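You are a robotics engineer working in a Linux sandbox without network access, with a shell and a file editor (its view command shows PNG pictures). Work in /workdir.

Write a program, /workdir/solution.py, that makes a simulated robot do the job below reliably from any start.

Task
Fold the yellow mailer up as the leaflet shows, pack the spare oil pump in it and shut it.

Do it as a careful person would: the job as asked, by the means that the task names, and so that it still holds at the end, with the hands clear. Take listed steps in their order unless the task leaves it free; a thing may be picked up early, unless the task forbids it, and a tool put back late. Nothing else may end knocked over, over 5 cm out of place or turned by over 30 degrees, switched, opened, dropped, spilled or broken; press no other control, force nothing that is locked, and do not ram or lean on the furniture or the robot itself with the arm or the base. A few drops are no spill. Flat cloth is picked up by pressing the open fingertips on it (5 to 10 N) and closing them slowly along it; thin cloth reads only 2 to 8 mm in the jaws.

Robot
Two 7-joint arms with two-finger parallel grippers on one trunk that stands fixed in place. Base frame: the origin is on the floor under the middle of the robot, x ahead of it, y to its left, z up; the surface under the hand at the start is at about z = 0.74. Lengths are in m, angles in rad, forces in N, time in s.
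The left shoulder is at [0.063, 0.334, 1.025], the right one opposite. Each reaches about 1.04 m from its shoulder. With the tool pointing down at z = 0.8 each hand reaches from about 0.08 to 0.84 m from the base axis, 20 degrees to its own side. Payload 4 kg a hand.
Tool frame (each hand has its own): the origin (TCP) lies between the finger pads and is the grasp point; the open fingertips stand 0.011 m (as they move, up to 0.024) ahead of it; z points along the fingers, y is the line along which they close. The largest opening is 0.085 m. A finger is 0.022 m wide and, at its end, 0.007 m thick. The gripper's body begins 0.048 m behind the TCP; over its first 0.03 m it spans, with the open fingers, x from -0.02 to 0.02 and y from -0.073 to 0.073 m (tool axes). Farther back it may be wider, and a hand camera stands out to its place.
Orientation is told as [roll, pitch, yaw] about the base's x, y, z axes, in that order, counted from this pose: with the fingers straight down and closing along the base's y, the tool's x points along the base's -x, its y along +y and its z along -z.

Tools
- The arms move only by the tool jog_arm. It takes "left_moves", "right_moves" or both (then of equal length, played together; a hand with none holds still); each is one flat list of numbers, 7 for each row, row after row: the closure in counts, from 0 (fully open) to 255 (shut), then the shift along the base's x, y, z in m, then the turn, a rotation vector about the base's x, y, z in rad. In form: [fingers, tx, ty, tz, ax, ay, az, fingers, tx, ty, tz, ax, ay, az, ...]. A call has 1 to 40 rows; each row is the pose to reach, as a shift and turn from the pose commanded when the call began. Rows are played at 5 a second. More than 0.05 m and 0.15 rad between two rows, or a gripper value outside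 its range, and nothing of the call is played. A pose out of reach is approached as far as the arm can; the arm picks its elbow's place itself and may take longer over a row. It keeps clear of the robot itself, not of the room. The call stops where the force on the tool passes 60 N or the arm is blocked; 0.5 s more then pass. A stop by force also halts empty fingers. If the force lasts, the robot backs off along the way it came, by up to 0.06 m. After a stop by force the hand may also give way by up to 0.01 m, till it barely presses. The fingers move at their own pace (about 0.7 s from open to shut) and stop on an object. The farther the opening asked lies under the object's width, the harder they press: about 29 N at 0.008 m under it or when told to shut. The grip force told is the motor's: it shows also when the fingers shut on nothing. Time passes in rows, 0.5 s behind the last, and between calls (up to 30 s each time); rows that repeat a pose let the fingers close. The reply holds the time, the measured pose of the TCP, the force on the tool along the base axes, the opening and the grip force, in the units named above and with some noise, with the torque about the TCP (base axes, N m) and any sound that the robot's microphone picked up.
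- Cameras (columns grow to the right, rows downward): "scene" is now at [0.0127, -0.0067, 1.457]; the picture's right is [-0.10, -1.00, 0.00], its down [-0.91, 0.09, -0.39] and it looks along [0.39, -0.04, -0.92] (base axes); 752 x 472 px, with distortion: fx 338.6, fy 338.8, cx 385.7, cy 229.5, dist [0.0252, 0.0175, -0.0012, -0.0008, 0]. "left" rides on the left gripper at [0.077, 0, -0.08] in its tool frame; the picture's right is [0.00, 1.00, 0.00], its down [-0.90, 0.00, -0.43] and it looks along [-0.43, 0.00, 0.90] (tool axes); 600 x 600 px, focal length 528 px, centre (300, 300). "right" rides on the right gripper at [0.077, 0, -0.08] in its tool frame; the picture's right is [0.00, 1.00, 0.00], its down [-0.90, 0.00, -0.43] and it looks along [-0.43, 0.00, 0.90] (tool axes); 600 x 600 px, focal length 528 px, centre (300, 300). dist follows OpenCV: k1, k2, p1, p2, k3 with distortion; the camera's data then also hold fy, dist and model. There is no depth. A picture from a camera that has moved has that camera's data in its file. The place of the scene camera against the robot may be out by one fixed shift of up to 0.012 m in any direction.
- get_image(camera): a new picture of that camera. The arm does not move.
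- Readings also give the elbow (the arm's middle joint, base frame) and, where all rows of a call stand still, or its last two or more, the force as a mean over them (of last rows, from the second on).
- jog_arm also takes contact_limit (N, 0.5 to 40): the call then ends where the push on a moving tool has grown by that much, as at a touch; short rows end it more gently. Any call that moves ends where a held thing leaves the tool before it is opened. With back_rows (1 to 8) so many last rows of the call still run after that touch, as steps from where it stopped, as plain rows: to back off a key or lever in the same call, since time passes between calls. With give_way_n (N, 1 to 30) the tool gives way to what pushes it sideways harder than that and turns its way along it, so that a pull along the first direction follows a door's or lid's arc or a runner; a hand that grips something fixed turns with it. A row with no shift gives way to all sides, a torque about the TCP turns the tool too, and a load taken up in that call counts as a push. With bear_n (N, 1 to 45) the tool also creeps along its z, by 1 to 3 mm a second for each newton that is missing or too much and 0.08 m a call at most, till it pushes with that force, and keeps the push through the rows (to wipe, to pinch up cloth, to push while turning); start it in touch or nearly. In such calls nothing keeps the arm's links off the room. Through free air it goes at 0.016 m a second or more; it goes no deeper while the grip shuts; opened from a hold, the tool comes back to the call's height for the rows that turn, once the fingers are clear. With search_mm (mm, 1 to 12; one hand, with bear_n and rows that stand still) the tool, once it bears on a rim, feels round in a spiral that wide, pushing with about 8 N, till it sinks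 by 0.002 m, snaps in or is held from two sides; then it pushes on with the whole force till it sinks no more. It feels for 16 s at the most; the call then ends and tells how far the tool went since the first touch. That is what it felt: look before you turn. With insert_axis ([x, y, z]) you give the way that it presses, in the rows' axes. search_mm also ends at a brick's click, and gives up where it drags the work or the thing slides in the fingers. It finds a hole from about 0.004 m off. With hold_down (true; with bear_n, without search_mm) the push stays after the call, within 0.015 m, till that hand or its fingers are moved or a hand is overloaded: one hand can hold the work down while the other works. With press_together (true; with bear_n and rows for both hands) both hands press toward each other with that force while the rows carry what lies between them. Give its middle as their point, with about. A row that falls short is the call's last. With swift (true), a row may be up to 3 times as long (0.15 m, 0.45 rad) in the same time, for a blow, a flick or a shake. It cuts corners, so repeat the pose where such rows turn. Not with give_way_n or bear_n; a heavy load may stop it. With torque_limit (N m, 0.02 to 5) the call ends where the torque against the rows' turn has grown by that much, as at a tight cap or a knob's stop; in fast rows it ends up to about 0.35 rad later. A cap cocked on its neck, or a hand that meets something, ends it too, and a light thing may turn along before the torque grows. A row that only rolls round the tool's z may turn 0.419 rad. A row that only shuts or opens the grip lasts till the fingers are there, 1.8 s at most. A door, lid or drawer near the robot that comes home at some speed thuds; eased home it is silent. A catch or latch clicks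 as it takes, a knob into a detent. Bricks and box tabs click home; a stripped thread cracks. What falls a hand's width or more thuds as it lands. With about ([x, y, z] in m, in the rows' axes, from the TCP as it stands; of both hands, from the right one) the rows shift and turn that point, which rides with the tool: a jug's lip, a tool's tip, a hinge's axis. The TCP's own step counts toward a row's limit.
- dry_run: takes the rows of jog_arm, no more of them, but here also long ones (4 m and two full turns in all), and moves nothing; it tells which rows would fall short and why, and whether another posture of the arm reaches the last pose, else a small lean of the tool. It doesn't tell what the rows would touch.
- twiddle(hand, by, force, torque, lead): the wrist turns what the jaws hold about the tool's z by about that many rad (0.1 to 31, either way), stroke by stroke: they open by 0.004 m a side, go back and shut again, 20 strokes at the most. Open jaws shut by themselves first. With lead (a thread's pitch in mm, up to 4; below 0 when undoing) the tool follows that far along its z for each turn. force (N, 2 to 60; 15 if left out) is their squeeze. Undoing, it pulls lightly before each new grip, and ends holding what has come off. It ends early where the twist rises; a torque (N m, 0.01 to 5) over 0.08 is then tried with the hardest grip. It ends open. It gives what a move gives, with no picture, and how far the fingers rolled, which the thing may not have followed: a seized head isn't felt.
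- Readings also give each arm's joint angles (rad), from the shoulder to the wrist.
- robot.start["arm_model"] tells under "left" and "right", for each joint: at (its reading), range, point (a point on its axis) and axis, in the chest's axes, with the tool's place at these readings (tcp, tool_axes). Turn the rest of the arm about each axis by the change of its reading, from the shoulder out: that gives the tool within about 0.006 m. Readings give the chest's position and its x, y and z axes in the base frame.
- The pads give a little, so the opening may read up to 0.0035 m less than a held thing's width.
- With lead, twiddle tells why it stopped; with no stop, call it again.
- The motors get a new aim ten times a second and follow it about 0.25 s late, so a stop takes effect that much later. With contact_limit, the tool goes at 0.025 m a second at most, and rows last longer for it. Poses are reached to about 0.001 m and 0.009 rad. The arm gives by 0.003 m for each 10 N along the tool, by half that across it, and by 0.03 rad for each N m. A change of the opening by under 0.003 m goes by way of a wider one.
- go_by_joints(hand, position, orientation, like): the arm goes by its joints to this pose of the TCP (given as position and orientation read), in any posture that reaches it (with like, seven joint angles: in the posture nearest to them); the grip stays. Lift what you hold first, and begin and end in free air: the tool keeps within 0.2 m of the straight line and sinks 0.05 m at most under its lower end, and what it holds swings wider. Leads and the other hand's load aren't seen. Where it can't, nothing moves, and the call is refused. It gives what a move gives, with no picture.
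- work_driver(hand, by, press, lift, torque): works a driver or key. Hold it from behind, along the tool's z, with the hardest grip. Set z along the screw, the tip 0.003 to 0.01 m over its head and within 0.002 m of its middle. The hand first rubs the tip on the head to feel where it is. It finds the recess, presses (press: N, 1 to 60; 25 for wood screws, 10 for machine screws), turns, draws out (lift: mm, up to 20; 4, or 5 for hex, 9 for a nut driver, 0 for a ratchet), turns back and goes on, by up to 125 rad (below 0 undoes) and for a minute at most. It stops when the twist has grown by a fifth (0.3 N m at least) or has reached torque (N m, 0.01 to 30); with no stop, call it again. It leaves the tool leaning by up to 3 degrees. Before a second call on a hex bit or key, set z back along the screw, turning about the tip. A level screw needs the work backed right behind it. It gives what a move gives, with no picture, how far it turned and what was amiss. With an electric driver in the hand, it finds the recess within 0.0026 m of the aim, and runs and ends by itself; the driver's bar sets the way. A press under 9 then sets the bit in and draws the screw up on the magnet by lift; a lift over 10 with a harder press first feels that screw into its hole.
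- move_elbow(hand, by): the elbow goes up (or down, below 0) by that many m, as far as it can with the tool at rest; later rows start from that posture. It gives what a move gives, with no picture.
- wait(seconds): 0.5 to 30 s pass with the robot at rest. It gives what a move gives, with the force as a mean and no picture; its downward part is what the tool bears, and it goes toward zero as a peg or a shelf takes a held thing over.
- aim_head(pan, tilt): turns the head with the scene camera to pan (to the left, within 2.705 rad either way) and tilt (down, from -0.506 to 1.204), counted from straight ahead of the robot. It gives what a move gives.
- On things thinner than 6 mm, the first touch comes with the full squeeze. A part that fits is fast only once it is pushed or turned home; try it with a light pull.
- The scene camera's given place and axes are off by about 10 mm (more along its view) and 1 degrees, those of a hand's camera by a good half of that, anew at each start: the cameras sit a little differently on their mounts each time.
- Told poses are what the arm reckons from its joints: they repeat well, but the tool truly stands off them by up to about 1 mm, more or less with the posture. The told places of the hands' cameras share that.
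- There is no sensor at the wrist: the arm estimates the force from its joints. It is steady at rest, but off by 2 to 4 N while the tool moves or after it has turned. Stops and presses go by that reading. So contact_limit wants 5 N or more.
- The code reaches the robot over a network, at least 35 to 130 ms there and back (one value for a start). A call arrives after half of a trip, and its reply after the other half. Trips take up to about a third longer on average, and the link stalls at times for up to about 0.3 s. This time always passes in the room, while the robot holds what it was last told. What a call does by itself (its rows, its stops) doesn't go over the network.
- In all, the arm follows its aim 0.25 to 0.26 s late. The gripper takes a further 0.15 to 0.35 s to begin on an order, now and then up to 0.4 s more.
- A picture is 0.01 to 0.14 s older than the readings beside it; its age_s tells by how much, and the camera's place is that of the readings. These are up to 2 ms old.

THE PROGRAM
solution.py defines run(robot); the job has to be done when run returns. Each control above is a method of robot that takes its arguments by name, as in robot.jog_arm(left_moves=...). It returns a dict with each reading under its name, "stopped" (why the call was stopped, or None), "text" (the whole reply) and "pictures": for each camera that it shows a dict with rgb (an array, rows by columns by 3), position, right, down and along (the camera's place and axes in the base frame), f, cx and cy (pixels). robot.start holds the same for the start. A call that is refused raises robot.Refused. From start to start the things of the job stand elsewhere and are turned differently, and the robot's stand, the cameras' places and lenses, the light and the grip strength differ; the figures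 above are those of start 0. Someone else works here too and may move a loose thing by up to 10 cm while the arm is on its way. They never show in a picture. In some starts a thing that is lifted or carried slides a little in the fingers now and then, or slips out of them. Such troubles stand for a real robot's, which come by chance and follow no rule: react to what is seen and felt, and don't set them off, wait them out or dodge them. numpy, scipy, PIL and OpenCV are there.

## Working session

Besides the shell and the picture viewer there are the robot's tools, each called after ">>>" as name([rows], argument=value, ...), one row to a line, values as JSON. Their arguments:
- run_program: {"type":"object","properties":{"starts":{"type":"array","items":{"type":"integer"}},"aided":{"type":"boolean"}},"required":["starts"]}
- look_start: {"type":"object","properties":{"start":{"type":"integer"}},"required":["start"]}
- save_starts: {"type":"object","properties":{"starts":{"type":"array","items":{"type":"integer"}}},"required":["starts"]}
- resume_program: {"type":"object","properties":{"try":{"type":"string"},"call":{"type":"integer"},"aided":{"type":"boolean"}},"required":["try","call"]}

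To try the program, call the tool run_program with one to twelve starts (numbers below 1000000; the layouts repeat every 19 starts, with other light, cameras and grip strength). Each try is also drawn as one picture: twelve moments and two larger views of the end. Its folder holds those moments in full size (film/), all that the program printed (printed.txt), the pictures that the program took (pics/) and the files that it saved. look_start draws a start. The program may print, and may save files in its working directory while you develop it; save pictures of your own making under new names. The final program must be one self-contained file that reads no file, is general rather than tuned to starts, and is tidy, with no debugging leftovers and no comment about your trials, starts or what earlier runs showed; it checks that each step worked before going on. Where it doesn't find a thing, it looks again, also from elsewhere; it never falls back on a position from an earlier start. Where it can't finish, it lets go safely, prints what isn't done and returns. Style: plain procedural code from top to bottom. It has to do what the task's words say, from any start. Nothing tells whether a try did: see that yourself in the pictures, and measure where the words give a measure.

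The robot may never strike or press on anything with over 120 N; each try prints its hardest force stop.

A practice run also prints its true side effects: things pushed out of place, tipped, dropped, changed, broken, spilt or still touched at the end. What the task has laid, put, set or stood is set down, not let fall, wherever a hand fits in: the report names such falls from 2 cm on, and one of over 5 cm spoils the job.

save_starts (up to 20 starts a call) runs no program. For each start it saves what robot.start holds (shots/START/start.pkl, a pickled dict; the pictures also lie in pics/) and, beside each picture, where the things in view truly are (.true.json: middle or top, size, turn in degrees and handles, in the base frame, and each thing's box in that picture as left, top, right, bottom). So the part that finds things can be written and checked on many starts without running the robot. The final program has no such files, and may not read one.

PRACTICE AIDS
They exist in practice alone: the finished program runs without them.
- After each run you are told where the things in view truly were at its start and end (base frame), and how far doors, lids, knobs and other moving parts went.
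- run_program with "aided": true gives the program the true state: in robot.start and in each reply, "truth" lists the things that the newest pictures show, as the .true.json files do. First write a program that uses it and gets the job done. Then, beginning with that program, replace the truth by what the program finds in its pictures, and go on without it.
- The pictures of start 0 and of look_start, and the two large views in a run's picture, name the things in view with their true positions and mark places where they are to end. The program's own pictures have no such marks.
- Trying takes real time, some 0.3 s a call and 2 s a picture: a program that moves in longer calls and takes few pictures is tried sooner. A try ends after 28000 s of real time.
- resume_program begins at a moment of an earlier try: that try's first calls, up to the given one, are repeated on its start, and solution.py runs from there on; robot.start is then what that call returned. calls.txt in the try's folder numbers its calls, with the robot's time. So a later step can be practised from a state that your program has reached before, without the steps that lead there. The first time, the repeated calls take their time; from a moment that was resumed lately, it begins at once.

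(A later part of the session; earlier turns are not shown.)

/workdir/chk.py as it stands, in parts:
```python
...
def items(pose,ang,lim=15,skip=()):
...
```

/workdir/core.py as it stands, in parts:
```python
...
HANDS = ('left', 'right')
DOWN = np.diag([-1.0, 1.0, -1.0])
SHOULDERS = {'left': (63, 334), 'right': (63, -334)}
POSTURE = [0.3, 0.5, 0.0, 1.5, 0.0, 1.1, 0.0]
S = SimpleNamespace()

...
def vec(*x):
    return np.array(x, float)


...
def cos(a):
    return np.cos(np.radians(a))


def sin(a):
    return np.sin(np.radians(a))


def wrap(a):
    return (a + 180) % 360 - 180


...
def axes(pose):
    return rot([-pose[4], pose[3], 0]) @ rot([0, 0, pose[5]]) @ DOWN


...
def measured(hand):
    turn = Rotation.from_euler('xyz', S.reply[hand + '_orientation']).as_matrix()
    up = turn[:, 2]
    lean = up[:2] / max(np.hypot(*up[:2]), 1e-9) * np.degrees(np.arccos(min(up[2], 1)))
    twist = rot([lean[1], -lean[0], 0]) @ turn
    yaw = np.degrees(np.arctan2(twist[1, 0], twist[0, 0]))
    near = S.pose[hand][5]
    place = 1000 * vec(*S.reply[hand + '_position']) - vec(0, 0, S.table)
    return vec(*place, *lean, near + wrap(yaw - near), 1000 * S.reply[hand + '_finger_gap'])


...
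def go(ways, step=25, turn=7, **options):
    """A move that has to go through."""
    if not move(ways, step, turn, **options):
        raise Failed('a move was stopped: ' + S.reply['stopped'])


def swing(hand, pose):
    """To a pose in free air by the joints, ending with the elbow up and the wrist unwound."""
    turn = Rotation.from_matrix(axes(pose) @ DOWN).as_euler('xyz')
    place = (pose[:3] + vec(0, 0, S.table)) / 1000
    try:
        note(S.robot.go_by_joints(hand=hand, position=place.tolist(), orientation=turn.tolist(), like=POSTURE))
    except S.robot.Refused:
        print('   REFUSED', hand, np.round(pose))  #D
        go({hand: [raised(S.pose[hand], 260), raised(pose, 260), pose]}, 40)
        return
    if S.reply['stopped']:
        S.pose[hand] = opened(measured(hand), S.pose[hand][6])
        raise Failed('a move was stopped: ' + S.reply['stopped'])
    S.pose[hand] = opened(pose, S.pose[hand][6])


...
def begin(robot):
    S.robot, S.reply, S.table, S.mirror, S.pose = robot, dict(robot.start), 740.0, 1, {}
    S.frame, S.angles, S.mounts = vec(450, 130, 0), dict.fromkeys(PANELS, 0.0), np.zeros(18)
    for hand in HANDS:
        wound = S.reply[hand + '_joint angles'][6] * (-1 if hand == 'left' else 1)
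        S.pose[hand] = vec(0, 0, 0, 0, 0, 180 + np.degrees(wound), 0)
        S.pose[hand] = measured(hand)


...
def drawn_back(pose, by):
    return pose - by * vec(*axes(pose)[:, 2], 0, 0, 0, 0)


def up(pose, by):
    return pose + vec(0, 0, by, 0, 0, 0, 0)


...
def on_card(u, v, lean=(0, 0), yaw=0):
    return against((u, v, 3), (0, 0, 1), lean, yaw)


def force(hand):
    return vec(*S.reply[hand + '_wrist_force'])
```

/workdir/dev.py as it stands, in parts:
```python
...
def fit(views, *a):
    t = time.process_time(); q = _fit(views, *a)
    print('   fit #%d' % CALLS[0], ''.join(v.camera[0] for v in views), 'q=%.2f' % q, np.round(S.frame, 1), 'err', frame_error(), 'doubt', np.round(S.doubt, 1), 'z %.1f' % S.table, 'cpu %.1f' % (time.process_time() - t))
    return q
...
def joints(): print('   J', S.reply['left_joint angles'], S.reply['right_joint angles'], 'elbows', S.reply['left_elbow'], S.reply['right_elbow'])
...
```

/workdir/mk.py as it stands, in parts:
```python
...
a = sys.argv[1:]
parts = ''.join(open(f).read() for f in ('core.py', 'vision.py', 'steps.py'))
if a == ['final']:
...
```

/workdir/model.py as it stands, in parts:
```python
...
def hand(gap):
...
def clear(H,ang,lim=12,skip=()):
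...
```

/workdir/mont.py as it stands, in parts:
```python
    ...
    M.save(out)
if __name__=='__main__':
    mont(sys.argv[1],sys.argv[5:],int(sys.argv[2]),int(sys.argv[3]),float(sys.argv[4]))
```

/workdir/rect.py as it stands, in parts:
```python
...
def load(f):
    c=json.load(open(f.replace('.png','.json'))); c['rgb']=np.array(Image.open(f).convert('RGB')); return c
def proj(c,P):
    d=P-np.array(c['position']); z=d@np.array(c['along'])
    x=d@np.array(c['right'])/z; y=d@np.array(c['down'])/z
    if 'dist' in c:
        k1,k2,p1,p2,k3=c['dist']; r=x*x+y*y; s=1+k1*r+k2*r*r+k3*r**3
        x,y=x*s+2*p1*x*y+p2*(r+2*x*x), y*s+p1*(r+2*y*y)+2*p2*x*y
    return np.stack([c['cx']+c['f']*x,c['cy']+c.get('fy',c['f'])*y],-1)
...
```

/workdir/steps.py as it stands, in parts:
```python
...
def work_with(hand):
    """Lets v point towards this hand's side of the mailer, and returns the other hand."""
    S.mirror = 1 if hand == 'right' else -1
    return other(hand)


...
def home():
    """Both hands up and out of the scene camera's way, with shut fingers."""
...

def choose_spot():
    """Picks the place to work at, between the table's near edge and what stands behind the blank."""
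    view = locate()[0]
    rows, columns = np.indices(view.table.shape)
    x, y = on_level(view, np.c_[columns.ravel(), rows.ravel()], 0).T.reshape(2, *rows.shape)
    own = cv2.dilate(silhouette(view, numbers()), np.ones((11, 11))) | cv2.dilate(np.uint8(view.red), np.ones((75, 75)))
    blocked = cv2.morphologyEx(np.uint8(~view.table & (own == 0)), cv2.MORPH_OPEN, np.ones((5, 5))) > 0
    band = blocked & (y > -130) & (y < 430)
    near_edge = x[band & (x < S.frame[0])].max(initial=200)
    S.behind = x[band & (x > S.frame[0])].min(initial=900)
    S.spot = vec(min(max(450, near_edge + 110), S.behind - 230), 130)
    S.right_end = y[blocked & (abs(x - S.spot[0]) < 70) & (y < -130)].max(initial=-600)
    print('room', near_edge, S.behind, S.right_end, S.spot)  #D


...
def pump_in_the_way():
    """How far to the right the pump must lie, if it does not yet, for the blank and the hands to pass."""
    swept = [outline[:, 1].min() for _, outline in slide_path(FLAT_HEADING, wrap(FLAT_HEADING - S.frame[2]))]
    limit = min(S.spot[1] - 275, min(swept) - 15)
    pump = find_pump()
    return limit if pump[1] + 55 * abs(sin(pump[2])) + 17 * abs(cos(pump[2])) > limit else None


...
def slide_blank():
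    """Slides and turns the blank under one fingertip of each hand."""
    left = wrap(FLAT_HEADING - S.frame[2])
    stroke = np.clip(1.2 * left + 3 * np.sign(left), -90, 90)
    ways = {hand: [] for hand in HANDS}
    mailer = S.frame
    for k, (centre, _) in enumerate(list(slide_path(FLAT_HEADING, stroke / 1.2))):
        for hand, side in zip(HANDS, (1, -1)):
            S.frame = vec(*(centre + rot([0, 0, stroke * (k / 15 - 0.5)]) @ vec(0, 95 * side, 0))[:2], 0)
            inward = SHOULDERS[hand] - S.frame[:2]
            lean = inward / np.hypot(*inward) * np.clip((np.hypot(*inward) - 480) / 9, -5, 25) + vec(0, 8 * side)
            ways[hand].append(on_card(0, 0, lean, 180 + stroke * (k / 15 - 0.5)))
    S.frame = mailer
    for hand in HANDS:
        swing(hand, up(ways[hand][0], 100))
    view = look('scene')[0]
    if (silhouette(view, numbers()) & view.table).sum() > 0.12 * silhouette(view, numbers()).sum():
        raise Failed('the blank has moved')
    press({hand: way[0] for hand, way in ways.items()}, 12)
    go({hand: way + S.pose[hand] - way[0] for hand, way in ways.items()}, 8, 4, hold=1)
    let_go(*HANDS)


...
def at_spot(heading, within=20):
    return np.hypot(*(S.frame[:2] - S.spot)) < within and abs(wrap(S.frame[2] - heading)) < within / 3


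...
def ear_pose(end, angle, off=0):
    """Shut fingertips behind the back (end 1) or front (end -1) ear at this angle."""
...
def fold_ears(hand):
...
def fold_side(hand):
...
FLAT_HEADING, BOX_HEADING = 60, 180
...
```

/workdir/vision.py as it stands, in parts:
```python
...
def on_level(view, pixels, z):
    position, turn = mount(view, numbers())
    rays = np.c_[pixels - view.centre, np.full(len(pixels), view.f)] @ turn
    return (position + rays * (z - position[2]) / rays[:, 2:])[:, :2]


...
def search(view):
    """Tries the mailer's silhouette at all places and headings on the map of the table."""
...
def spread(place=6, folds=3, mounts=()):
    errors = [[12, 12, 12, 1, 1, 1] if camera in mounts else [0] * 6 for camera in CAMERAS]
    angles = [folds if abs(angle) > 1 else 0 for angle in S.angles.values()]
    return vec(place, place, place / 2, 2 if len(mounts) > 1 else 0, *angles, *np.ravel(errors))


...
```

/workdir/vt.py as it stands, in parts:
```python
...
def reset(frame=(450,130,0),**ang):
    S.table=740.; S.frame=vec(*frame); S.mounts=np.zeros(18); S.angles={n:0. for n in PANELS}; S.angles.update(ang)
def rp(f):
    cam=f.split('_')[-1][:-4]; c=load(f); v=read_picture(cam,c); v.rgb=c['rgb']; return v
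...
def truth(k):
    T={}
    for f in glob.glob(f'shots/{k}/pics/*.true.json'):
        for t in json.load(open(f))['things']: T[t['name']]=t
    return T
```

```bash
cd /workdir && cat > arm.py <<'E'
import pickle, numpy as np
from scipy.spatial.transform import Rotation as Rot
AM = pickle.load(open('shots/9/start.pkl', 'rb'))['arm_model']
def rv(v):
    a = np.linalg.norm(v)
    if a < 1e-12: return np.eye(3)
    x, y, z = v / a; K = np.array([[0, -z, y], [z, 0, -x], [-y, x, 0]]); return np.eye(3) + np.sin(a) * K + (1 - np.cos(a)) * K @ K
class Arm:
    def __init__(s, h):
        m = AM[h]; s.q0 = np.array(m['at']); s.P = np.array(m['point']) + [0, 0, 1.025]; s.A = np.array(m['axis']); s.A /= np.linalg.norm(s.A, axis=1)[:, None]
        s.tcp = np.array(m['tcp']) + [0, 0, 1.025]; s.R = np.array(m['tool_axes']).T; s.lim = np.array(m['range'])[:, 1]; s.low = np.array(m['range'])[:, 0]
    def fk(s, q):
        R = np.eye(3); t = np.zeros(3); P = []; A = []
        for p, a, d in zip(s.P, s.A, q - s.q0):
            P.append(R @ p + t); A.append(R @ a); r = rv(a * d); t = t + R @ (p - r @ p); R = R @ r
        tcp = R @ s.tcp + t; P = np.array(P); A = np.array(A)
        return tcp, R @ s.R, np.r_[np.cross(A, tcp - P).T, A.T], P
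    def ik(s, q, p, R, W=np.ones(7), it=6):
        for _ in range(it):
            t, r, J, _ = s.fk(q); e = np.r_[p - t, Rot.from_matrix(R @ r.T).as_rotvec()]
            if np.abs(e).max() < 1e-4: break
            Jw = J * W; q = q + W * (Jw.T @ np.linalg.solve(Jw @ Jw.T + 1e-6 * np.eye(6), e))
        return q
E
cat > t2.py <<'E'
from arm import *
Q=np.array([[-0.63, 0.422, -0.661, 2.354, -0.922, 0.689, 0.817],[-0.529, 0.33, -0.628, 2.332, -0.831, 0.674, 0.639],[-0.347, 0.25, -0.518, 2.297, -0.724, 0.677, 0.442],[-0.15, 0.201, -0.419, 2.258, -0.567, 0.674, 0.197],[-0.049, 0.262, -0.445, 2.258, -0.572, 0.562, 0.112],[0.052, 0.33, -0.457, 2.251, -0.578, 0.459, 0.04],[0.164, 0.396, -0.45, 2.236, -0.579, 0.367, -0.035],[-0.117, 0.539, -0.724, 2.306, -0.744, 0.201, 0.234],[-0.358, 0.792, -0.979, 2.367, -0.742, -0.01, 0.384]])
a=Arm('right'); np.set_printoptions(precision=3,suppress=True,linewidth=150)
for q,n in zip(Q,Q[1:]):
    p0,R0,_,_=a.fk(q); p1,R1,J,P=a.fk(n); x=q.copy(); w=Rot.from_matrix(R1@R0.T).as_rotvec()
    for f in np.linspace(0,1,11)[1:]: x=a.ik(x,p0+f*(p1-p0),rv(f*w)@R0)
    nv=np.linalg.svd(J)[2][-1]; nv*=np.sign(nv[2])
    print('pinv',x,'diff',n-x,'null %.3f'%((n-x)@nv), 'nv',nv.round(2), P[5].round(3))
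E
python3 t2.py
```

```text
pinv [-0.53   0.33  -0.63   2.332 -0.83   0.673  0.638] diff [ 0.001 -0.     0.002  0.    -0.001  0.001  0.001] null 0.003 nv [ 0.53 -0.15  0.69  0.02 -0.28  0.22  0.31] [ 0.328 -0.333  1.161]
pinv [-0.403  0.261 -0.587  2.295 -0.699  0.662  0.415] diff [ 0.056 -0.011  0.069  0.002 -0.025  0.015  0.027] null 0.098 nv [ 0.58 -0.1   0.71  0.02 -0.24  0.15  0.27] [ 0.329 -0.304  1.182]
pinv [-0.202  0.208 -0.481  2.256 -0.547  0.665  0.175] diff [ 0.052 -0.007  0.062  0.002 -0.02   0.009  0.022] null 0.087 nv [ 0.61 -0.08  0.71  0.02 -0.22  0.1   0.24] [ 0.329 -0.271  1.199]
pinv [-0.049  0.262 -0.446  2.258 -0.572  0.562  0.112] diff [ 0.    -0.     0.001 -0.    -0.     0.     0.   ] null 0.001 nv [ 0.55 -0.09  0.67  0.02 -0.33  0.12  0.34] [ 0.329 -0.238  1.183]
pinv [ 0.052  0.33  -0.457  2.251 -0.578  0.459  0.04 ] diff [-0.  0.  0. -0.  0.  0. -0.] null -0.000 nv [ 0.48 -0.09  0.6   0.02 -0.44  0.13  0.44] [ 0.328 -0.208  1.167]
pinv [ 0.164  0.396 -0.45   2.236 -0.579  0.367 -0.035] diff [-0.  0. -0. -0.  0. -0. -0.] null -0.001 nv [ 0.39 -0.09  0.51  0.01 -0.53  0.13  0.53] [ 0.326 -0.177  1.151]
pinv [-0.12   0.541 -0.729  2.306 -0.732  0.199  0.222] diff [ 0.003 -0.002  0.005  0.    -0.012  0.002  0.012] null 0.019 nv [ 0.19 -0.1   0.28  0.01 -0.66  0.12  0.65] [ 0.326 -0.208  1.12 ]
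pinv [-0.358  0.792 -0.979  2.367 -0.734 -0.01   0.376] diff [-0.     0.    -0.     0.    -0.008 -0.     0.008] null -0.011 nv [ 0.01 -0.01  0.01 -0.    0.71  0.01 -0.71] [ 0.327 -0.24   1.083]
```

```bash
cd /workdir && ls runs/047_start9/pics | tail -4; python3 - <<'E'
from PIL import Image
import glob
f=sorted(glob.glob('runs/047_start9/pics/*scene.png'))[-1]; print(f)
Image.open(f).crop((150,0,560,240)).resize((1230,720),Image.LANCZOS).save('v/a.png')
E
cat chk.py | head -40
```

```text
213_right.json
213_right.png
224_scene.json
224_scene.png
runs/047_start9/pics/224_scene.png
from core import *
import model as M, functools, itertools
S.frame=vec(0,0,0); S.mirror=1
@functools.lru_cache(None)
def hp(g): return M.hand(g)
def H(pose):
    R=axes(pose); return {n:P@R.T+pose[:3] for n,P in hp(round(pose[6])).items()}
def items(pose,ang,lim=15,skip=()):
    out=[];F=M.frames(ang)
    for hn,P in H(pose).items():
        tipp=hn.startswith(('pad','back'))
        if not tipp and P[:,2].min()<lim+3: out.append((P[:,2].min()-3,hn,'table'))
        c=P.mean(0); r=np.linalg.norm(P-c,axis=1).max()
        for n,(R,t) in F.items():
            if tipp and (n in skip or n=='base' or abs(R[2,2]-1)<1e-3): continue
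            if abs((c-t)@R[:,2])>r+lim: continue
            q=(P-t)@R; m=np.abs(q[:,2])<lim+2
            if not m.any(): continue
            d=np.hypot(M.polydist(q[m,:2],M.PAN[n][3]),q[m,2]).min()-1.5
            if d<lim: out.append((d,hn,n))
    return sorted(out)
def chk(pose,ang,lim=15,skip=(),n=4): return ' '.join('%s/%s:%.0f'%(a,b,d) for d,a,b in items(pose,ang,lim,skip)[:n])
def mind(pose,ang,lim=25,skip=()):
    o=items(pose,ang,lim,skip); return o[0][0] if o else lim
def hh(p,q): return M.handhand(H(p),H(q))
def pt(n,ang,u,v,w=0):
    R,t=M.frames(ang)[n]; return R@vec(u,v,w)+t
```

View /workdir/v/a.png

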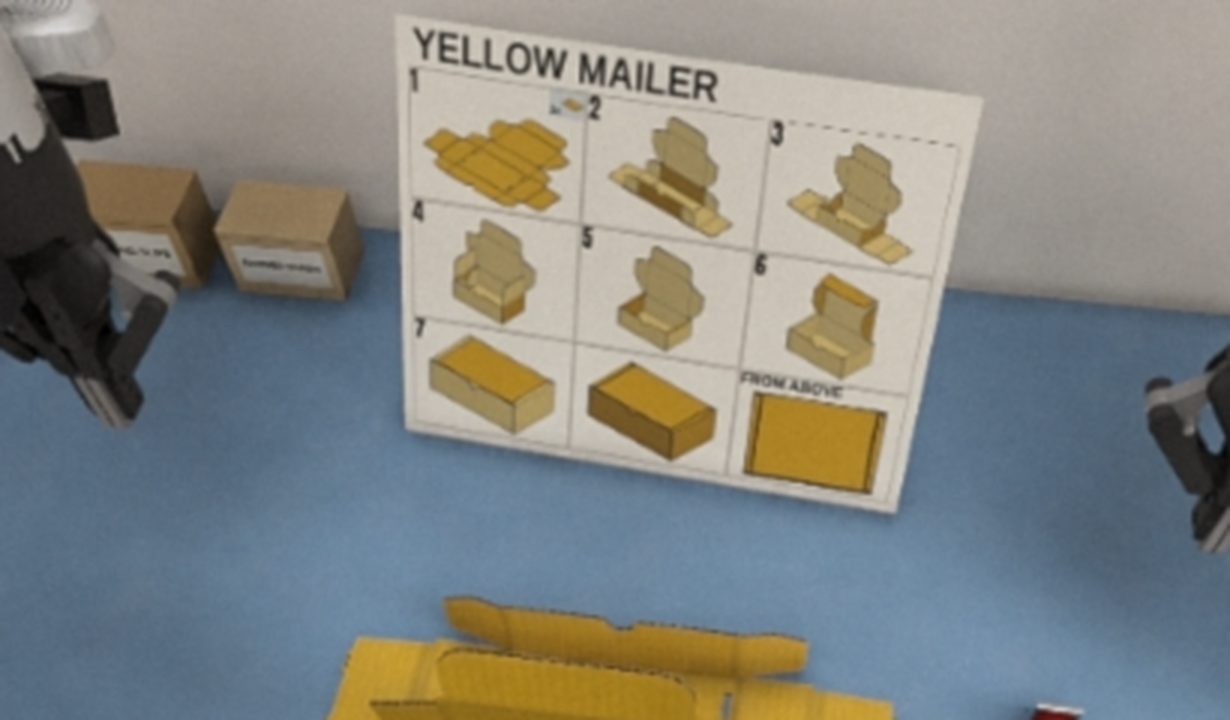

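```bash
cd /workdir && python3 - <<'E'
import numpy as np,cv2
from rect import load
from scipy.optimize import least_squares
from rect import proj
c=load('runs/047_start9/pics/224_scene.png')
px=np.array([[406,429],[895,513],[984,99],[396,15]])/3+[150,0]
def corners(p):
    x,y,a,w,h,t=p; e=np.array([np.sin(a),-np.cos(a),0]); n=np.array([np.cos(a),np.sin(a),0]); u=n*np.sin(t)+[0,0,np.cos(t)]; o=np.array([x,y,.745])
    return np.array([o-e*w/2,o+e*w/2,o+e*w/2+u*h,o-e*w/2+u*h])
r=least_squares(lambda p:(proj(c,corners(p))-px).ravel(),[.65,.15,0,.4,.35,.3]); print(r.x.round(3),r.fun.round(1)); print(corners(r.x).round(3))
E
cat > lay.py <<'E'
from vt import *
out={}
for k in range(19):
    reset(); T=truth(k); m=T['yellow mailer']; v=rp(glob.glob(f'shots/{k}/pics/*scene.png')[0]); search(v); fit([v],spread(10,mounts=['scene']))
    S.frame=vec(1000*m['centre'][0],1000*m['centre'][1],(m['yaw']+90)%360); fit([v],spread(0.3,mounts=['scene']),(50,30,15,8,5,3,3))
    r,c=np.indices(v.table.shape); x,y=on_level(v,np.c_[c.ravel(),r.ravel()],0).T.reshape(2,*r.shape)
    tb=cv2.morphologyEx(np.uint8(v.table),cv2.MORPH_OPEN,np.ones((5,5))); n,l,st,_=cv2.connectedComponentsWithStats(tb); tb=l==1+np.argmax(st[1:,4])
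    near=np.percentile(x[tb&(abs(y+200)<30)],0.5); rend=np.percentile(y[tb&(x<near+150)],0.2)
    white=cv2.morphologyEx(np.uint8(v.grey&(x>near+330)&(x<near+560)&(y>rend+250)&(y<rend+950)),cv2.MORPH_OPEN,np.ones((5,5)))>0
    foot=[np.min(x[white&(abs(y-yy)<10)],initial=999) for yy in range(-100,451,50)]
    p=T.get('spare oil pump')
    print(k,'blank',np.round(S.frame),'pump',p and (np.round(1000*vec(*p['centre'][:2])),p['yaw']),'near %.0f right %.0f'%(near,rend),np.round(foot).astype(int))
E
python3 lay.py
```

```text
[ 0.626  0.154 -0.072  0.413  0.294  0.544] [ 0.1 -0.4  0.2  0.5 -0.2 -0.3 -0.1  0.3]
[[ 0.64   0.36   0.745]
 [ 0.611 -0.052  0.745]
 [ 0.763 -0.063  0.997]
 [ 0.792  0.349  0.997]]
0 blank [459. 181. 358.] pump (array([ 448., -183.]), 137.0) near 325 right -454 [751 753 761 769 778 786 794 802 810 999 999 999]
1 blank [426. 239. 281.] pump (array([368., -30.]), -62.0) near 271 right -354 [999 696 725 731 999 734 736 738 742 744 752 999]
2 blank [432. 157. 350.] pump (array([ 466., -146.]), -38.0) near 322 right -403 [746 749 758 766 775 782 791 800 808 999 999 999]
3 blank [568. 110.  98.] pump (array([ 460., -139.]), -106.0) near 317 right -352 [999 999 999 812 812 812 813 813 813 813 813 812]
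4 blank [610. 159.  65.] pump (array([545., -43.]), 34.0) near 372 right -355 [918 999 869 865 862 860 857 853 851 848 810 999]
5 blank [438. 119.  12.] pump (array([ 431., -166.]), -113.0) near 321 right -454 [771 771 772 775 776 777 779 780 999 999 999 999]Traceback (most recent call last):
  File "/workdir/lay.py", line 8, in <module>
    near=np.percentile(x[tb&(abs(y+200)<30)],0.5); rend=np.percentile(y[tb&(x<near+150)],0.2)
    return _quantile_unchecked(
        a, q, axis, out, overwrite_input, method, keepdims, weights)
    return _ureduce(a,
                    func=_quantile_ureduce_func,
    ...<5 lines>...
                    overwrite_input=overwrite_input,
                    method=method)
    r = func(a, **kwargs)
    result = _quantile(arr,
                       quantiles=q,
    ...<2 lines>...
                       out=out,
                       weights=wgt)
    slices_having_nans = np.isnan(arr[-1, ...])
                                  ~~~^^^^^^^^^
IndexError: index -1 is out of bounds for axis 0 with size 0
```

```bash
cd /workdir && sed -i 's/; n,l,st,_=cv2.connectedComponentsWithStats(tb); tb=l==1+np.argmax(st\[1:,4\])/; n,l,st,_=cv2.connectedComponentsWithStats(tb); ok=(abs(y)<400)\&(x>300)\&(x<700); tb=l==np.argmax(np.bincount(l[ok\&(l>0)]))/; s/for k in range(19)/for k in range(6,19)/' lay.py; python3 lay.py 2>&1 | tail -14
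```

```text
6 blank [491. 228. 263.] pump (array([ 417., -182.]), 114.0) near 270 right -404 [600 680 687 736 760 761 760 761 760 761 763 999]
7 blank [469. 135. 274.] pump (array([ 557., -181.]), -138.0) near 278 right -505 [747 751 755 757 761 766 768 772 816 999 999 999]
8 blank [498. 207.  98.] pump (array([ 492., -207.]), 56.0) near 270 right -402 [669 780 751 746 749 752 754 757 760 999 999 999]
9 blank [408. 146.  36.] pump (array([353., -83.]), 8.0) near 225 right -455 [999 651 653 658 662 665 669 663 676 680 999 999]
10 blank [446. 205. 331.] pump (array([573., -71.]), -14.0) near 274 right -502 [704 712 721 729 738 746 754 763 999 999 999 999]
11 blank [475. 185.  28.] pump (array([ 549., -187.]), 76.0) near 277 right -503 [999 764 764 766 766 769 769 771 771 771 999 999]
12 blank [512. -84.  25.] pump (array([ 448., -282.]), 107.0) near 323 right -504 [795 795 797 799 742 804 753 755 999 999 999 999]
13 blank [471. 185.  59.] pump (array([503., -13.]), -94.0) near 270 right -401 [999 999 740 739 740 739 738 739 738 737 738 797]
14 blank [456. 363.  26.] pump (array([485., -76.]), 118.0) near 276 right -355 [644 650 648 798 766 768 767 767 766 766 765 765]
15 blank [502. 141. 303.] pump (array([402., -50.]), 71.0) near 275 right -406 [999 755 751 745 640 738 734 728 725 723 749 999]
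16 blank [501. 317. 212.] pump (array([628., -62.]), 169.0) near 326 right -357 [999 665 800 799 799 798 798 797 797 798 798 842]
17 blank [515. 211. 330.] pump (array([535., -96.]), -139.0) near 324 right -403 [999 791 785 783 777 777 775 773 771 769 791 999]
18 blank [402.  63.  38.] pump (array([ 415., -179.]), 158.0) near 225 right -454 [626 633 639 644 649 651 660 667 999 999 999 999]
```

```bash
cd /workdir && cat > fake.py <<'E'
"""Offline arms: reach, joint limits, clearance from the room. fake.py [layouts...]"""
import sys, arm as AR, model as M, functools, collections
for f in ('core.py', 'vision.py', 'steps.py'): exec(''.join(l for l in open(f) if not l.rstrip().endswith('#D')))
from scipy.optimize import minimize_scalar
# blank, pump, near edge, right end, leaflet foot at y=-100 and y=300
LAY = {0: ((459,181,358),(448,-183,137),325,-454,751,810), 1: ((426,239,281),(368,-30,-62),271,-354,722,742), 2: ((432,157,350),(466,-146,-38),322,-403,744,808),
 3: ((568,110,98),(460,-139,-106),317,-352,812,813), 4: ((610,159,65),(545,-43,34),372,-355,875,851), 5: ((438,119,12),(431,-166,-113),321,-454,770,781),
 6: ((491,228,263),(417,-182,114),270,-404,760,761), 7: ((469,135,274),(557,-181,-138),278,-505,747,776), 8: ((498,207,98),(492,-207,56),270,-402,740,760),
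 9: ((408,146,36),(353,-83,8),225,-455,648,676), 10: ((446,205,331),(573,-71,-14),274,-502,704,771), 11: ((475,185,28),(549,-187,76),277,-503,763,771),
 12: ((512,-84,25),(448,-282,107),323,-504,795,808), 13: ((471,185,59),(503,-13,-94),270,-401,740,738), 14: ((456,363,26),(485,-76,118),276,-355,770,766),
 15: ((502,141,303),(402,-50,71),275,-406,759,725), 16: ((501,317,212),(628,-62,169),326,-357,801,797), 17: ((515,211,330),(535,-96,-139),324,-403,793,771), 18: ((402,63,38),(415,-179,158),225,-454,626,673)}
ARM = {h: AR.Arm(h) for h in HANDS}
@functools.lru_cache(None)
def hp(g): return np.vstack([P[::5] for P in M.hand(g).values()])
def seg(a, b, n): return np.linspace(a, b, n)
class Fake:
    class Refused(Exception): pass
    def __init__(s, k):
        import pickle
        s.L = LAY[k]; st = pickle.load(open(f'shots/{k}/start.pkl', 'rb')); s.q = {h: vec(*st[h + '_joint angles']) for h in HANDS}
        s.gap = dict.fromkeys(HANDS, 85.); s.cmd = {h: ARM[h].fk(s.q[h])[:2] for h in HANDS}; s.worst = collections.defaultdict(dict); s.stage = ''; s.width = 3; s.t = 0; s.start = s.reply(); s.start['arm_model'] = AR.AM; s.body = {}
    def reply(s):
        r = {'stopped': None, 'clock': s.t}
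        for h in HANDS:
            p, R, _, P = ARM[h].fk(s.q[h]); r[h + '_position'] = p; r[h + '_orientation'] = Rotation.from_matrix(R @ DOWN).as_euler('xyz'); r[h + '_joint angles'] = s.q[h]
            r[h + '_finger_gap'] = (max(s.gap[h], s.width) if h == 'right' or s.width < 5 else s.gap[h]) / 1000; r[h + '_wrist_force'] = [0, 0, 0]; r[h + '_elbow'] = P[3]
        return r
    def rec(s, key, v):
        w = s.worst[s.stage]
        if key not in w or v < w[key][0]:
            f = sys._getframe(); 
            while f.f_code.co_name in ('rec', 'check', 'jog_arm', 'go_by_joints', 'move', 'go', 'swing', 'arrive', 'press'): f = f.f_back
            w[key] = (v, f.f_code.co_name)
    def check(s, h):
        a = ARM[h]; q = s.q[h]; p, R, _, P = a.fk(q); P = P * 1000; _, _, near, right, f0, f1 = s.L
        pts = np.r_[seg(P[1], P[3], 8), seg(P[3], P[5], 7), seg(P[5], P[6], 4)]; rad = np.r_[[70] * 6, 85, 85, 85, 85, [62] * 5, 62, 55, 45, 40]
        s.body[h] = pts, rad
        H = hp(round(s.gap[h] / 10) * 10) @ R.T + 1000 * p; pts = np.r_[pts, H]; rad = np.r_[rad, np.zeros(len(H))]
        t = h[0].upper()
        s.rec(t + ' cab', (np.hypot(np.maximum(near + 200 - pts[:, 0], 0), np.maximum(pts[:, 1] - right + 75, 0)) - rad).min())
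        s.rec(t + ' wall', min((right + 1230 - pts[:, 1] - rad).min(), (near + 690 - pts[:, 0] - rad).min()))
        x = pts[:, 0] - f0 - (f1 - f0) * (pts[:, 1] + 100) / 400; z = pts[:, 2] - 740; al = np.clip(x * .515 + z * .857, 0, 294)
        s.rec(t + ' leaf', (np.sqrt((x - .515 * al) ** 2 + (z - .857 * al) ** 2 + np.maximum(abs(pts[:, 1] - right - 600) - 215, 0) ** 2) - rad).min())
        d = np.linalg.norm(1000 * p - 320 * R[:, 2] - P[1])
        s.rec(t + ' far', 733 - np.linalg.norm(P[5] - P[1])); s.rec(t + ' j4', np.degrees(2.53 - q[3])); s.rec(t + ' j6', np.degrees(2.04 - abs(q[5]))); s.rec(t + ' j1357', np.degrees(3.05 - abs(q[::2]).max())); s.rec(t + ' elbz', P[3][2] - 1025)
        if len(s.body) == 2:
            (A, ra), (B, rb) = s.body.values(); s.rec('arms', (np.linalg.norm(A[:, None] - B[None], axis=2) - ra[:, None] - rb[None]).min())
    def jog_arm(s, left_moves=None, right_moves=None, **o):
        rows = {h: np.reshape(m, (-1, 7)) for h, m in zip(HANDS, (left_moves, right_moves)) if m}; base = dict(s.cmd)
        for k in range(len(next(iter(rows.values())))):
            s.t += .2
            for h, r in rows.items():
                p, R = base[h][0] + r[k, 1:4], AR.rv(r[k, 4:]) @ base[h][1]; p0, R0 = s.cmd[h]; w = Rotation.from_matrix(R @ R0.T).as_rotvec()
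                assert np.linalg.norm(p - p0) < .05 and np.linalg.norm(w) < .15
                a = ARM[h]; d = np.linalg.norm(p - .32 * R[:, 2] - a.P[1])
                if d > .731: s.rec(h[0].upper() + ' far', 733 - 1000 * d)
                else:
                    for f in (.33, .67, 1): s.q[h] = a.ik(s.q[h], p0 + f * (p - p0), AR.rv(f * w) @ R0, it=3 if f < 1 else 8)
                s.cmd[h] = p, R; s.gap[h] = np.interp(-r[k, 0], [-255, -240, -230, -200, -150, -100, -50, 0], [0, 5.5, 8.4, 18.5, 35.3, 52.3, 68.4, 85.2]); s.check(h)
        s.t += .6; return s.reply()
    def go_by_joints(s, hand, position, orientation, like):
        a = ARM[hand]; p, R = vec(*position), Rotation.from_euler('xyz', orientation).as_matrix() @ DOWN; like = vec(*like); W = p - .32 * R[:, 2] - a.P[1]; d = np.linalg.norm(W)
        if d > .731: s.rec(hand[0].upper() + ' far', 733 - 1000 * d); raise s.Refused()
        q = exact(W, R)
        q = a.ik(q, p, R, it=20)
        for _ in range(60):
            nv = np.linalg.svd(a.fk(q)[2])[2][-1]; g = nv @ (like - q)
            if abs(g) < .01: break
            q = a.ik(q + nv * np.clip(.6 * g, -.15, .15), p, R)
        q0 = s.q[hand]
        for f in np.linspace(0, 1, 9)[1:]: s.q[hand] = q0 + f * (q - q0); s.check(hand)
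        s.cmd[hand] = p, R; s.t += 3; return s.reply()
    def wait(s, seconds): s.t += seconds; return s.reply()
    def aim_head(s, **k): return s.reply()
def exact(W, R):
    d = np.linalg.norm(W); q4 = np.arccos(np.clip((d * d - .42 ** 2 - .314 ** 2) / (2 * .42 * .314), -1, 1)); q2 = np.arccos(W[2] / d) - np.arctan2(.314 * np.sin(q4), .42 + .314 * np.cos(q4)); q1 = np.arctan2(W[1], W[0])
    e = Rotation.from_matrix(Rotation.from_euler('ZY', [q1, q2 + q4]).as_matrix().T @ R @ np.diag([-1, -1, 1])).as_euler('ZYZ')
    return vec(q1, q2, 0, q4, *e)
def locate(*h): pass
def press(touches, newtons): go({hand: [up(pose, 30), up(pose, 6), up(pose, -2)] for hand, pose in touches.items()})
def look(*c): return [SimpleNamespace(table=np.zeros((1, 1), bool))]
def silhouette(*a): return np.ones((1, 1), np.uint8)
def fit(*a): return 1
def search(v): pass
def find_pump(): return S.pump.copy()
def see_pump(v): return S.pump.copy()
def feel_table(*a): pass
def simulate(k):
    r = Fake(k); begin(r); blank, pump, near, right, f0, f1 = LAY[k]; S.frame = vec(*blank); S.pump = vec(*pump)
    S.behind = min(f0 + (f1 - f0) * (y + 100) / 400 for y in (right + 390, right + 810)); S.right_end = right; S.spot = pick_spot(near)
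    def do(name, f, *a): r.stage = name; f(*a); home()
    do('find', find_blank); r.width = 34; lim = pump_in_the_way(); do('park', park_pump); r.width = 3
    if lim is not None: S.pump = vec(S.spot[0], max(lim - 45, right + 45), 0)
    while not at_spot(FLAT_HEADING):
        left = wrap(FLAT_HEADING - S.frame[2]); do('slide', slide_blank); S.frame = vec(*S.spot, S.frame[2] + np.clip(left, -72, 72))
    do('calib', calibrate); S.frame = vec(*S.spot, FLAT_HEADING) + DRIFT
    do('front', fold_front_wall); do('raise', raise_back_wall); S.frame += [6, 3, 0]; do('set', set_back_wall); do('turn', turn_box, BOX_HEADING)
    for h in HANDS[::-1]: do('ears ' + h, fold_ears, h)
    for h in HANDS[::-1]: do('side ' + h, fold_side, h)
    r.width = 34; do('pack', pack_pump); r.width = 3; S.pump = S.frame + [0, 0, 90]; do('inside', pump_inside)
    for h in HANDS[::-1]: do('wing ' + h, fold_wing, h)
    do('tuck', fold_tuck); do('lid', shut_lid)
    return {s: dict(w) for s, w in r.worst.items()}, np.round(S.spot), r.t
DRIFT = vec(0, 0, 0)
LIM = {'cab': 60, 'wall': 60, 'leaf': 35, 'far': 25, 'j4': 4, 'j6': 4, 'j1357': 15, 'elbz': 130, 'arms': 10}
if __name__ == '__main__':
    exec(open('over.py').read())
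    import multiprocessing
    ks = [int(a) for a in sys.argv[1:]] or range(19); out = collections.defaultdict(list)
    with multiprocessing.Pool(2) as pool:
        for k, (w, spot, t) in zip(ks, pool.map(simulate, ks)):
            for st, d in w.items():
                for key, (v, where) in d.items():
                    if v < LIM[key.split()[-1]]: out[st, key, where].append('%d:%.0f' % (k, v))
    for key, v in out.items(): print(*key, sep=' | ', end='  '); print(*v)
E
: > over.py; python3 - <<'E'
s=open('steps.py').read()
s=s.replace("    S.spot = vec(min(max(450, near_edge + 110), S.behind - 230), 130)\n","    S.spot = pick_spot(near_edge)\n")
s=s.replace("def choose_spot():","def pick_spot(near_edge):\n    return vec(min(max(450, near_edge + 110), S.behind - 230), 130)\n\n\ndef choose_spot():")
open('steps.py','w').write(s)
E
python3 - <<'E'
import sys; sys.argv=['x']
import fake as F, numpy as np
a=F.ARM['right']; q=np.array([.4,.5,0,1.5,.3,1.0,-.6]); p,R,_,P=a.fk(q); print(F.exact(p-.32*R[:,2]-a.P[1],R), np.linalg.norm(p-P[5]), a.P[1], np.linalg.norm(P[3]-P[1]), np.linalg.norm(P[5]-P[3]), np.linalg.norm(P[6]-P[5]))
a=F.ARM['left']; p,R,_,P=a.fk(q); print(F.exact(p-.32*R[:,2]-a.P[1],R))
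E
```

```text
[ 0.41919179  0.49036827  0.          1.4800996  -0.29729206  1.03324868
  0.60945879] 0.3095000916120983 [ 0.061  -0.3353  1.025 ] 0.42079094461230626 0.314449924860053 0.16740005973714597
[-0.41884547  0.48539922  0.          1.48839631  0.29770883  1.03001996
 -0.61019624]
```

```bash
cd /workdir && sed -i 's/\.32 \* R/.3095 * R/g; s/320 \* R/309.5 * R/; s/q = exact(W, R)$/sg = 1 if hand == "right" else -1; q = exact(W, R) * [sg, 1, 1, 1, -sg, 1, -sg]/' fake.py && time python3 fake.py 0 4 9 16
```

```text
turn | R far | home  0:-1 4:-22 9:19 16:-1
inside | R far | home  0:17 16:17
set | L elbz | set_back_wall  4:103
side right | R far | square_ends  4:3
pack | R far | home  4:18
inside | R far | pump_inside  4:-8
set | R leaf | hold_down  9:30
wing left | L j4 | fold_wing  9:-0
find | R cab | home  16:43
real	0m31.774s
user	0m56.875s
sys	0m0.163s
```

```bash
cd /workdir && cat > t3.py <<'E'
import fake as F, numpy as np
from fake import *
r=Fake(9); begin(r); S.frame=vec(413.7,131,180.4); home(); print(r.q['right'].round(2), r.q['left'].round(2)); work_with('right'); 
swing('left',up(on_card(-6,-20,(-6,-8),0),240)); print(r.q['left'].round(2)); press({'left':on_card(-6,-20,(-6,-8),0)},1); print(r.q['left'].round(2))
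swing('right', drawn_back(ear_pose(1, -20, 8), 200)); print(r.q['right'].round(2), S.pose['right'].round())
q=vec(-0.63, 0.422, -0.661, 2.354, -0.922, 0.689, 0.817); print(np.linalg.norm(q-POSTURE), np.linalg.norm(r.q['right']-POSTURE))
a=ARM['right']; p,R=a.fk(q)[:2]
for i in range(14):
    nv=np.linalg.svd(a.fk(q)[2])[2][-1]; nv*=np.sign(nv[2]); q=a.ik(q+.2*nv,p,R); print(q.round(2),round(np.linalg.norm(q-POSTURE),2), round(abs(q-POSTURE).max(),2), round(abs(q-POSTURE).sum(),2))
E
python3 t3.py
```

```text
[ 0.35  0.22  0.02  1.66 -0.01  1.26 -0.33] [ 0.01  0.18  0.18  1.72 -0.03  1.25  0.18]
[ 0.32  0.3   0.    1.65 -0.18  1.26 -0.27]
[ 0.29  0.69 -0.05  1.96 -0.26  0.56 -0.11]
[-0.1   0.33  0.    2.38 -1.09  0.92  1.02] [ 325. -138.  178.    0.  -45.  180.    0.]
1.9296929807614476 1.798567820139941
[-0.53  0.39 -0.52  2.36 -0.97  0.74  0.88] 1.88 0.97 4.52
[-0.42  0.37 -0.38  2.36 -1.01  0.8   0.92] 1.84 1.01 4.33
[-0.3   0.35 -0.24  2.36 -1.04  0.85  0.96] 1.81 1.04 4.11
[-0.18  0.34 -0.09  2.37 -1.07  0.89  1.  ] 1.79 1.07 3.88
[-0.06  0.33  0.06  2.37 -1.09  0.94  1.03] 1.79 1.09 3.74
[ 0.06  0.33  0.21  2.38 -1.11  0.99  1.06] 1.81 1.11 3.78
[ 0.18  0.34  0.36  2.38 -1.12  1.03  1.09] 1.84 1.12 3.8
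[ 0.29  0.35  0.51  2.38 -1.14  1.09  1.11] 1.9 1.14 3.81
[ 0.41  0.38  0.66  2.39 -1.15  1.14  1.14] 1.97 1.15 4.11
[ 0.51  0.41  0.81  2.39 -1.16  1.21  1.17] 2.06 1.17 4.45
[ 0.61  0.45  0.95  2.39 -1.17  1.29  1.21] 2.16 1.21 4.77
[ 0.7   0.51  1.09  2.4  -1.18  1.37  1.24] 2.27 1.24 5.09
[ 0.77  0.58  1.23  2.4  -1.18  1.48  1.28] 2.39 1.28 5.51
[ 0.82  0.66  1.35  2.4  -1.18  1.59  1.32] 2.51 1.35 5.92
```

```bash
cd /workdir && python3 - <<'E'
s=open('core.py').read()
s=s.replace("""SHOULDERS = {'left': (63, 334), 'right': (63, -334)}
POSTURE = [0.3, 0.5, 0.0, 1.5, 0.0, 1.1, 0.0]
""","""SHOULDERS = {'left': (62, 335, 1025), 'right': (62, -335, 1025)}
UPPER_ARM, FOREARM, WRIST_TO_TCP = 420.5, 314.5, 309.5
""")
s=s.replace('''def swing(hand, pose):
    """To a pose in free air by the joints, ending with the elbow up and the wrist unwound."""
''','''def wrist(hand, pose):
    """From the shoulder to the wrist."""
    return drawn_back(pose, WRIST_TO_TCP)[:3] + vec(0, 0, S.table) - SHOULDERS[hand]


def posture(hand, pose):
    """Joint angles for a pose, with the elbow straight up, clear of the room, and the wrist unwound."""
    x, y, z = wrist(hand, pose)
    bend = np.arccos(np.clip((x * x + y * y + z * z - UPPER_ARM ** 2 - FOREARM ** 2) / (2 * UPPER_ARM * FOREARM), -1, 1))
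    pitch = np.arctan2(np.hypot(x, y), z) - np.arctan2(FOREARM * np.sin(bend), UPPER_ARM + FOREARM * np.cos(bend))
    forearm = Rotation.from_euler('ZY', [np.arctan2(y, x), pitch + bend])
    roll, tilt, spin = (forearm.inv() * Rotation.from_matrix(axes(pose) * [-1, -1, 1])).as_euler('ZYZ')
    side = 1 if hand == 'right' else -1
    return vec(side * np.arctan2(y, x), pitch, 0, bend, -side * roll, tilt, -side * spin).tolist()


def swing(hand, pose):
    """To a pose in free air by the joints."""
''').replace("like=POSTURE","like=posture(hand, pose)")
open('core.py','w').write(s)
s=open('steps.py').read()
s=s.replace("inward = SHOULDERS[hand] - S.frame[:2]","inward = SHOULDERS[hand][:2] - S.frame[:2]")
open('steps.py','w').write(s)
s=open('fake.py').read()
a=s.index("        sg = 1 if hand"); b=s.index("        q0 = s.q[hand]")
s=s[:a]+"        q = a.ik(like, p, R, it=20)\n"+s[b:]
open('fake.py','w').write(s)
E
time python3 fake.py
```

```text
turn | R far | home  0:-1 1:-1 2:-1 3:-1 4:-22 5:-1 6:-1 7:-1 8:-1 9:19 10:-1 11:-1 12:-1 13:-1 14:-1 15:-1 16:-1 17:-1
inside | R far | home  0:16 1:16 2:16 3:16 5:16 6:16 7:16 8:16 10:16 11:16 12:16 13:16 14:16 15:16 16:16 17:16
ears right | R cab | fold_ears  1:40 14:44
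side right | R cab | roll_side  1:30 6:60 8:58 13:57 14:34
set | L elbz | set_back_wall  4:102
side right | R far | square_ends  4:3
pack | R far | home  4:18
inside | R far | pump_inside  4:-8
find | L j1357 | home  5:15 17:13
ears left | L wall | fold_ears  7:45 10:48 11:47 12:46
set | R leaf | hold_down  9:30 18:32
wing left | L j4 | fold_wing  9:0 18:-3
find | R cab | home  16:43
ears right | R j4 | fold_ears  18:3
real	2m11.017s
user	4m18.518s
sys	0m0.224s
```

```bash
cd /workdir && cat > t3.py <<'E'
import fake as F, numpy as np, sys
from fake import *
k=int(sys.argv[1]); r=Fake(k); begin(r); S.frame=vec(445,float(sys.argv[2]),180); home(); S.spot=S.frame[:2]
_m=F.move
def mv(ways,*a,**o):
    r.worst.clear(); x=_m(ways,*a,**o)
    if 'right' in ways:
        P=ARM['right'].fk(r.q['right'])[3]*1000; print(S.pose['right'].round().astype(int), r.q['right'].round(1),'E',P[3].round().astype(int),'W',P[5].round().astype(int),'cab %.0f'%r.worst['']['R cab'][0])
    return x
F.move=mv
fold_ears('right'); home(); print(); fold_side('right')
E
python3 t3.py 1 130
```

```text
[355 -47  86   0 -45 180   0] [-0.1  0.7 -0.4  2.3 -1.7  0.5  1.4] E [ 334 -366 1343] W [ 354 -266 1045] cab 66
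[423  58  30  22 -30 180   0] [ 0.4  1.  -0.1  1.6 -0.8  0.9  0.1] E [ 374 -192 1269] W [ 534  -93 1017] cab 41
[447 -19  97  20 -25 180   0] [ 0.4  0.8  0.   1.6 -0.6  1.1  0. ] E [ 339 -222 1321] W [ 549 -147 1099] cab 154
[535 -23 104   0 -27 180   0] [ 0.4  0.7  0.   1.6 -0.7  0.8  0.2] E [ 324 -238 1340] W [ 535 -164 1119] cab 147
[470  58  32 -10 -27 180   0] [ 0.4  0.8 -0.3  1.9 -1.   0.1  0.4] E [ 341 -216 1317] W [ 418  -82 1043] cab 149
[472 -21 101  -1 -27 180   0] [ 0.4  0.6 -0.   1.9 -0.8  0.6  0.3] E [ 293 -246 1365] W [ 466 -162 1116] cab 158
[472 -21 260  -1 -25 180   0] [ 0.5  0.4  0.1  1.6 -0.5  1.  -0.1] E [ 203 -259 1414] W [ 467 -152 1280] cab 172

[394  77 220 -10 -20 180   0] [ 0.8  0.4 -0.   1.8 -0.2  0.6 -0.7] E [ 169 -227 1418] W [ 342  -29 1246] cab 276
[538  67  63  20 -20 180   0] [ 0.4  1.1 -0.1  1.  -0.4  1.3 -0.3] E [ 400 -177 1220] W [ 642  -37 1076] cab 173
[517  67  63  20 -20 180   0] [ 0.4  1.  -0.1  1.1 -0.4  1.2 -0.3] E [ 391 -178 1237] W [ 621  -37 1076] cab 174
[538  67 200  18 -18 180   0] [ 0.5  0.9 -0.   0.8 -0.4  1.5 -0.5] E [ 363 -181 1276] W [ 631  -26 1220] cab 173
[445 -56  73   0  -6 180  52] [ 0.5  0.6 -0.   1.8 -0.1  0.6 -0.5] E [ 279 -204 1362] W [ 445  -89 1121] cab 210
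[445 -56  23   0  -6 180  52] [ 0.5  0.7 -0.   1.8 -0.1  0.5 -0.4] E [ 307 -189 1335] W [ 445  -89 1070] cab 206
[445 -24  62   0  -6 180  52] [ 0.6  0.7 -0.   1.7 -0.1  0.7 -0.5] E [ 283 -180 1349] W [ 445  -57 1110] cab 209
[445 -62  58   0  -6 180  52] [ 0.5  0.7 -0.   1.8 -0.1  0.6 -0.4] E [ 287 -203 1356] W [ 445  -95 1106] cab 206
[445 -65  33   0 -25 180  52] [ 0.   0.8 -0.4  2.  -0.4  0.3  0. ] E [ 356 -329 1324] W [ 445 -196 1053] cab 68
[445  68 116   0 -25 180  30] [ 0.4  0.7 -0.3  1.7 -0.3  0.5 -0.3] E [ 299 -232 1357] W [ 445  -63 1136] cab 76
[445  -3 104   0 -25 180  37] [ 0.2  0.6 -0.4  1.9 -0.4  0.5 -0.2] E [ 305 -281 1364] W [ 445 -134 1124] cab 137
[451 -51  63   4 -35 180   0] [-0.1  0.8 -0.6  1.9 -0.5  0.4  0.2] E [ 365 -380 1310] W [ 471 -228 1056] cab 30
[451  27  94   4 -35 180   0] [ 0.1  0.8 -0.5  1.8 -0.5  0.5  0. ] E [ 353 -317 1326] W [ 471 -151 1087] cab 38
[451  63  74   4   0 180   0] [ 0.8  0.8  0.1  1.4 -0.1  1.  -0.7] E [ 285 -111 1305] W [ 472   63 1122] cab 91
[451  -9  93   4 -25 180   0] [ 0.2  0.7 -0.3  1.8 -0.4  0.6 -0.1] E [ 321 -279 1351] W [ 472 -140 1112] cab 127
[450 -36  92   4 -25 180  60] [ 0.1  0.7 -0.3  1.8 -0.4  0.6 -0.1] E [ 320 -298 1354] W [ 471 -167 1111] cab 113
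[450 -11  87   4 -25 180  60] [ 0.2  0.7 -0.3  1.8 -0.4  0.6 -0.1] E [ 325 -280 1348] W [ 471 -142 1106] cab 116
[450   9  82   4 -25 180  60] [ 0.3  0.7 -0.3  1.8 -0.4  0.6 -0.1] E [ 329 -265 1342] W [ 471 -122 1101] cab 126
[450  29  72   4 -25 180  60] [ 0.3  0.8 -0.3  1.8 -0.4  0.5 -0.2] E [ 335 -250 1333] W [ 471 -102 1091] cab 134
[450  45  60   4 -25 180  60] [ 0.3  0.8 -0.3  1.7 -0.4  0.5 -0.2] E [ 342 -236 1323] W [ 471  -86 1079] cab 142
[450  51  62   4 -25 180  46] [ 0.4  0.8 -0.3  1.7 -0.4  0.5 -0.2] E [ 340 -232 1324] W [ 471  -80 1082] cab 149
[450  56  46   4  -8 180  39] [ 0.7  0.8  0.   1.5 -0.2  0.8 -0.5] E [ 302 -136 1310] W [ 472   13 1091] cab 170
[451  54  32   4   0 180  27] [ 0.8  0.9  0.1  1.4 -0.1  0.9 -0.6] E [ 293 -100 1289] W [ 472   54 1080] cab 259
[451  44  32   4   0 180   0] [ 0.8  0.9  0.1  1.4 -0.1  0.9 -0.6] E [ 294 -105 1292] W [ 472   44 1081] cab 274
[451  44  20   4   0 180   0] [ 0.8  0.9  0.1  1.4 -0.1  0.9 -0.6] E [ 298 -101 1286] W [ 472   44 1069] cab 274
[451  44  32   4   0 180  70] [ 0.8  0.9  0.1  1.4 -0.1  0.9 -0.6] E [ 294 -105 1293] W [ 472   44 1081] cab 274
[451  44 112   4   0 180  70] [ 0.8  0.8  0.1  1.4 -0.1  1.1 -0.7] E [ 269 -127 1329] W [ 472   44 1161] cab 272
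[451  48 109   4   0 180   0] [ 0.8  0.8  0.1  1.4 -0.1  1.1 -0.7] E [ 270 -125 1326] W [ 472   47 1158] cab 273
[451  48  69   4   0 180   0] [ 0.8  0.8  0.1  1.4 -0.1  1.  -0.6] E [ 282 -114 1309] W [ 472   47 1118] cab 273
[451  48 134   4   0 180   0] [ 0.8  0.7  0.1  1.3 -0.1  1.1 -0.7] E [ 263 -131 1335] W [ 472   47 1183] cab 273
```

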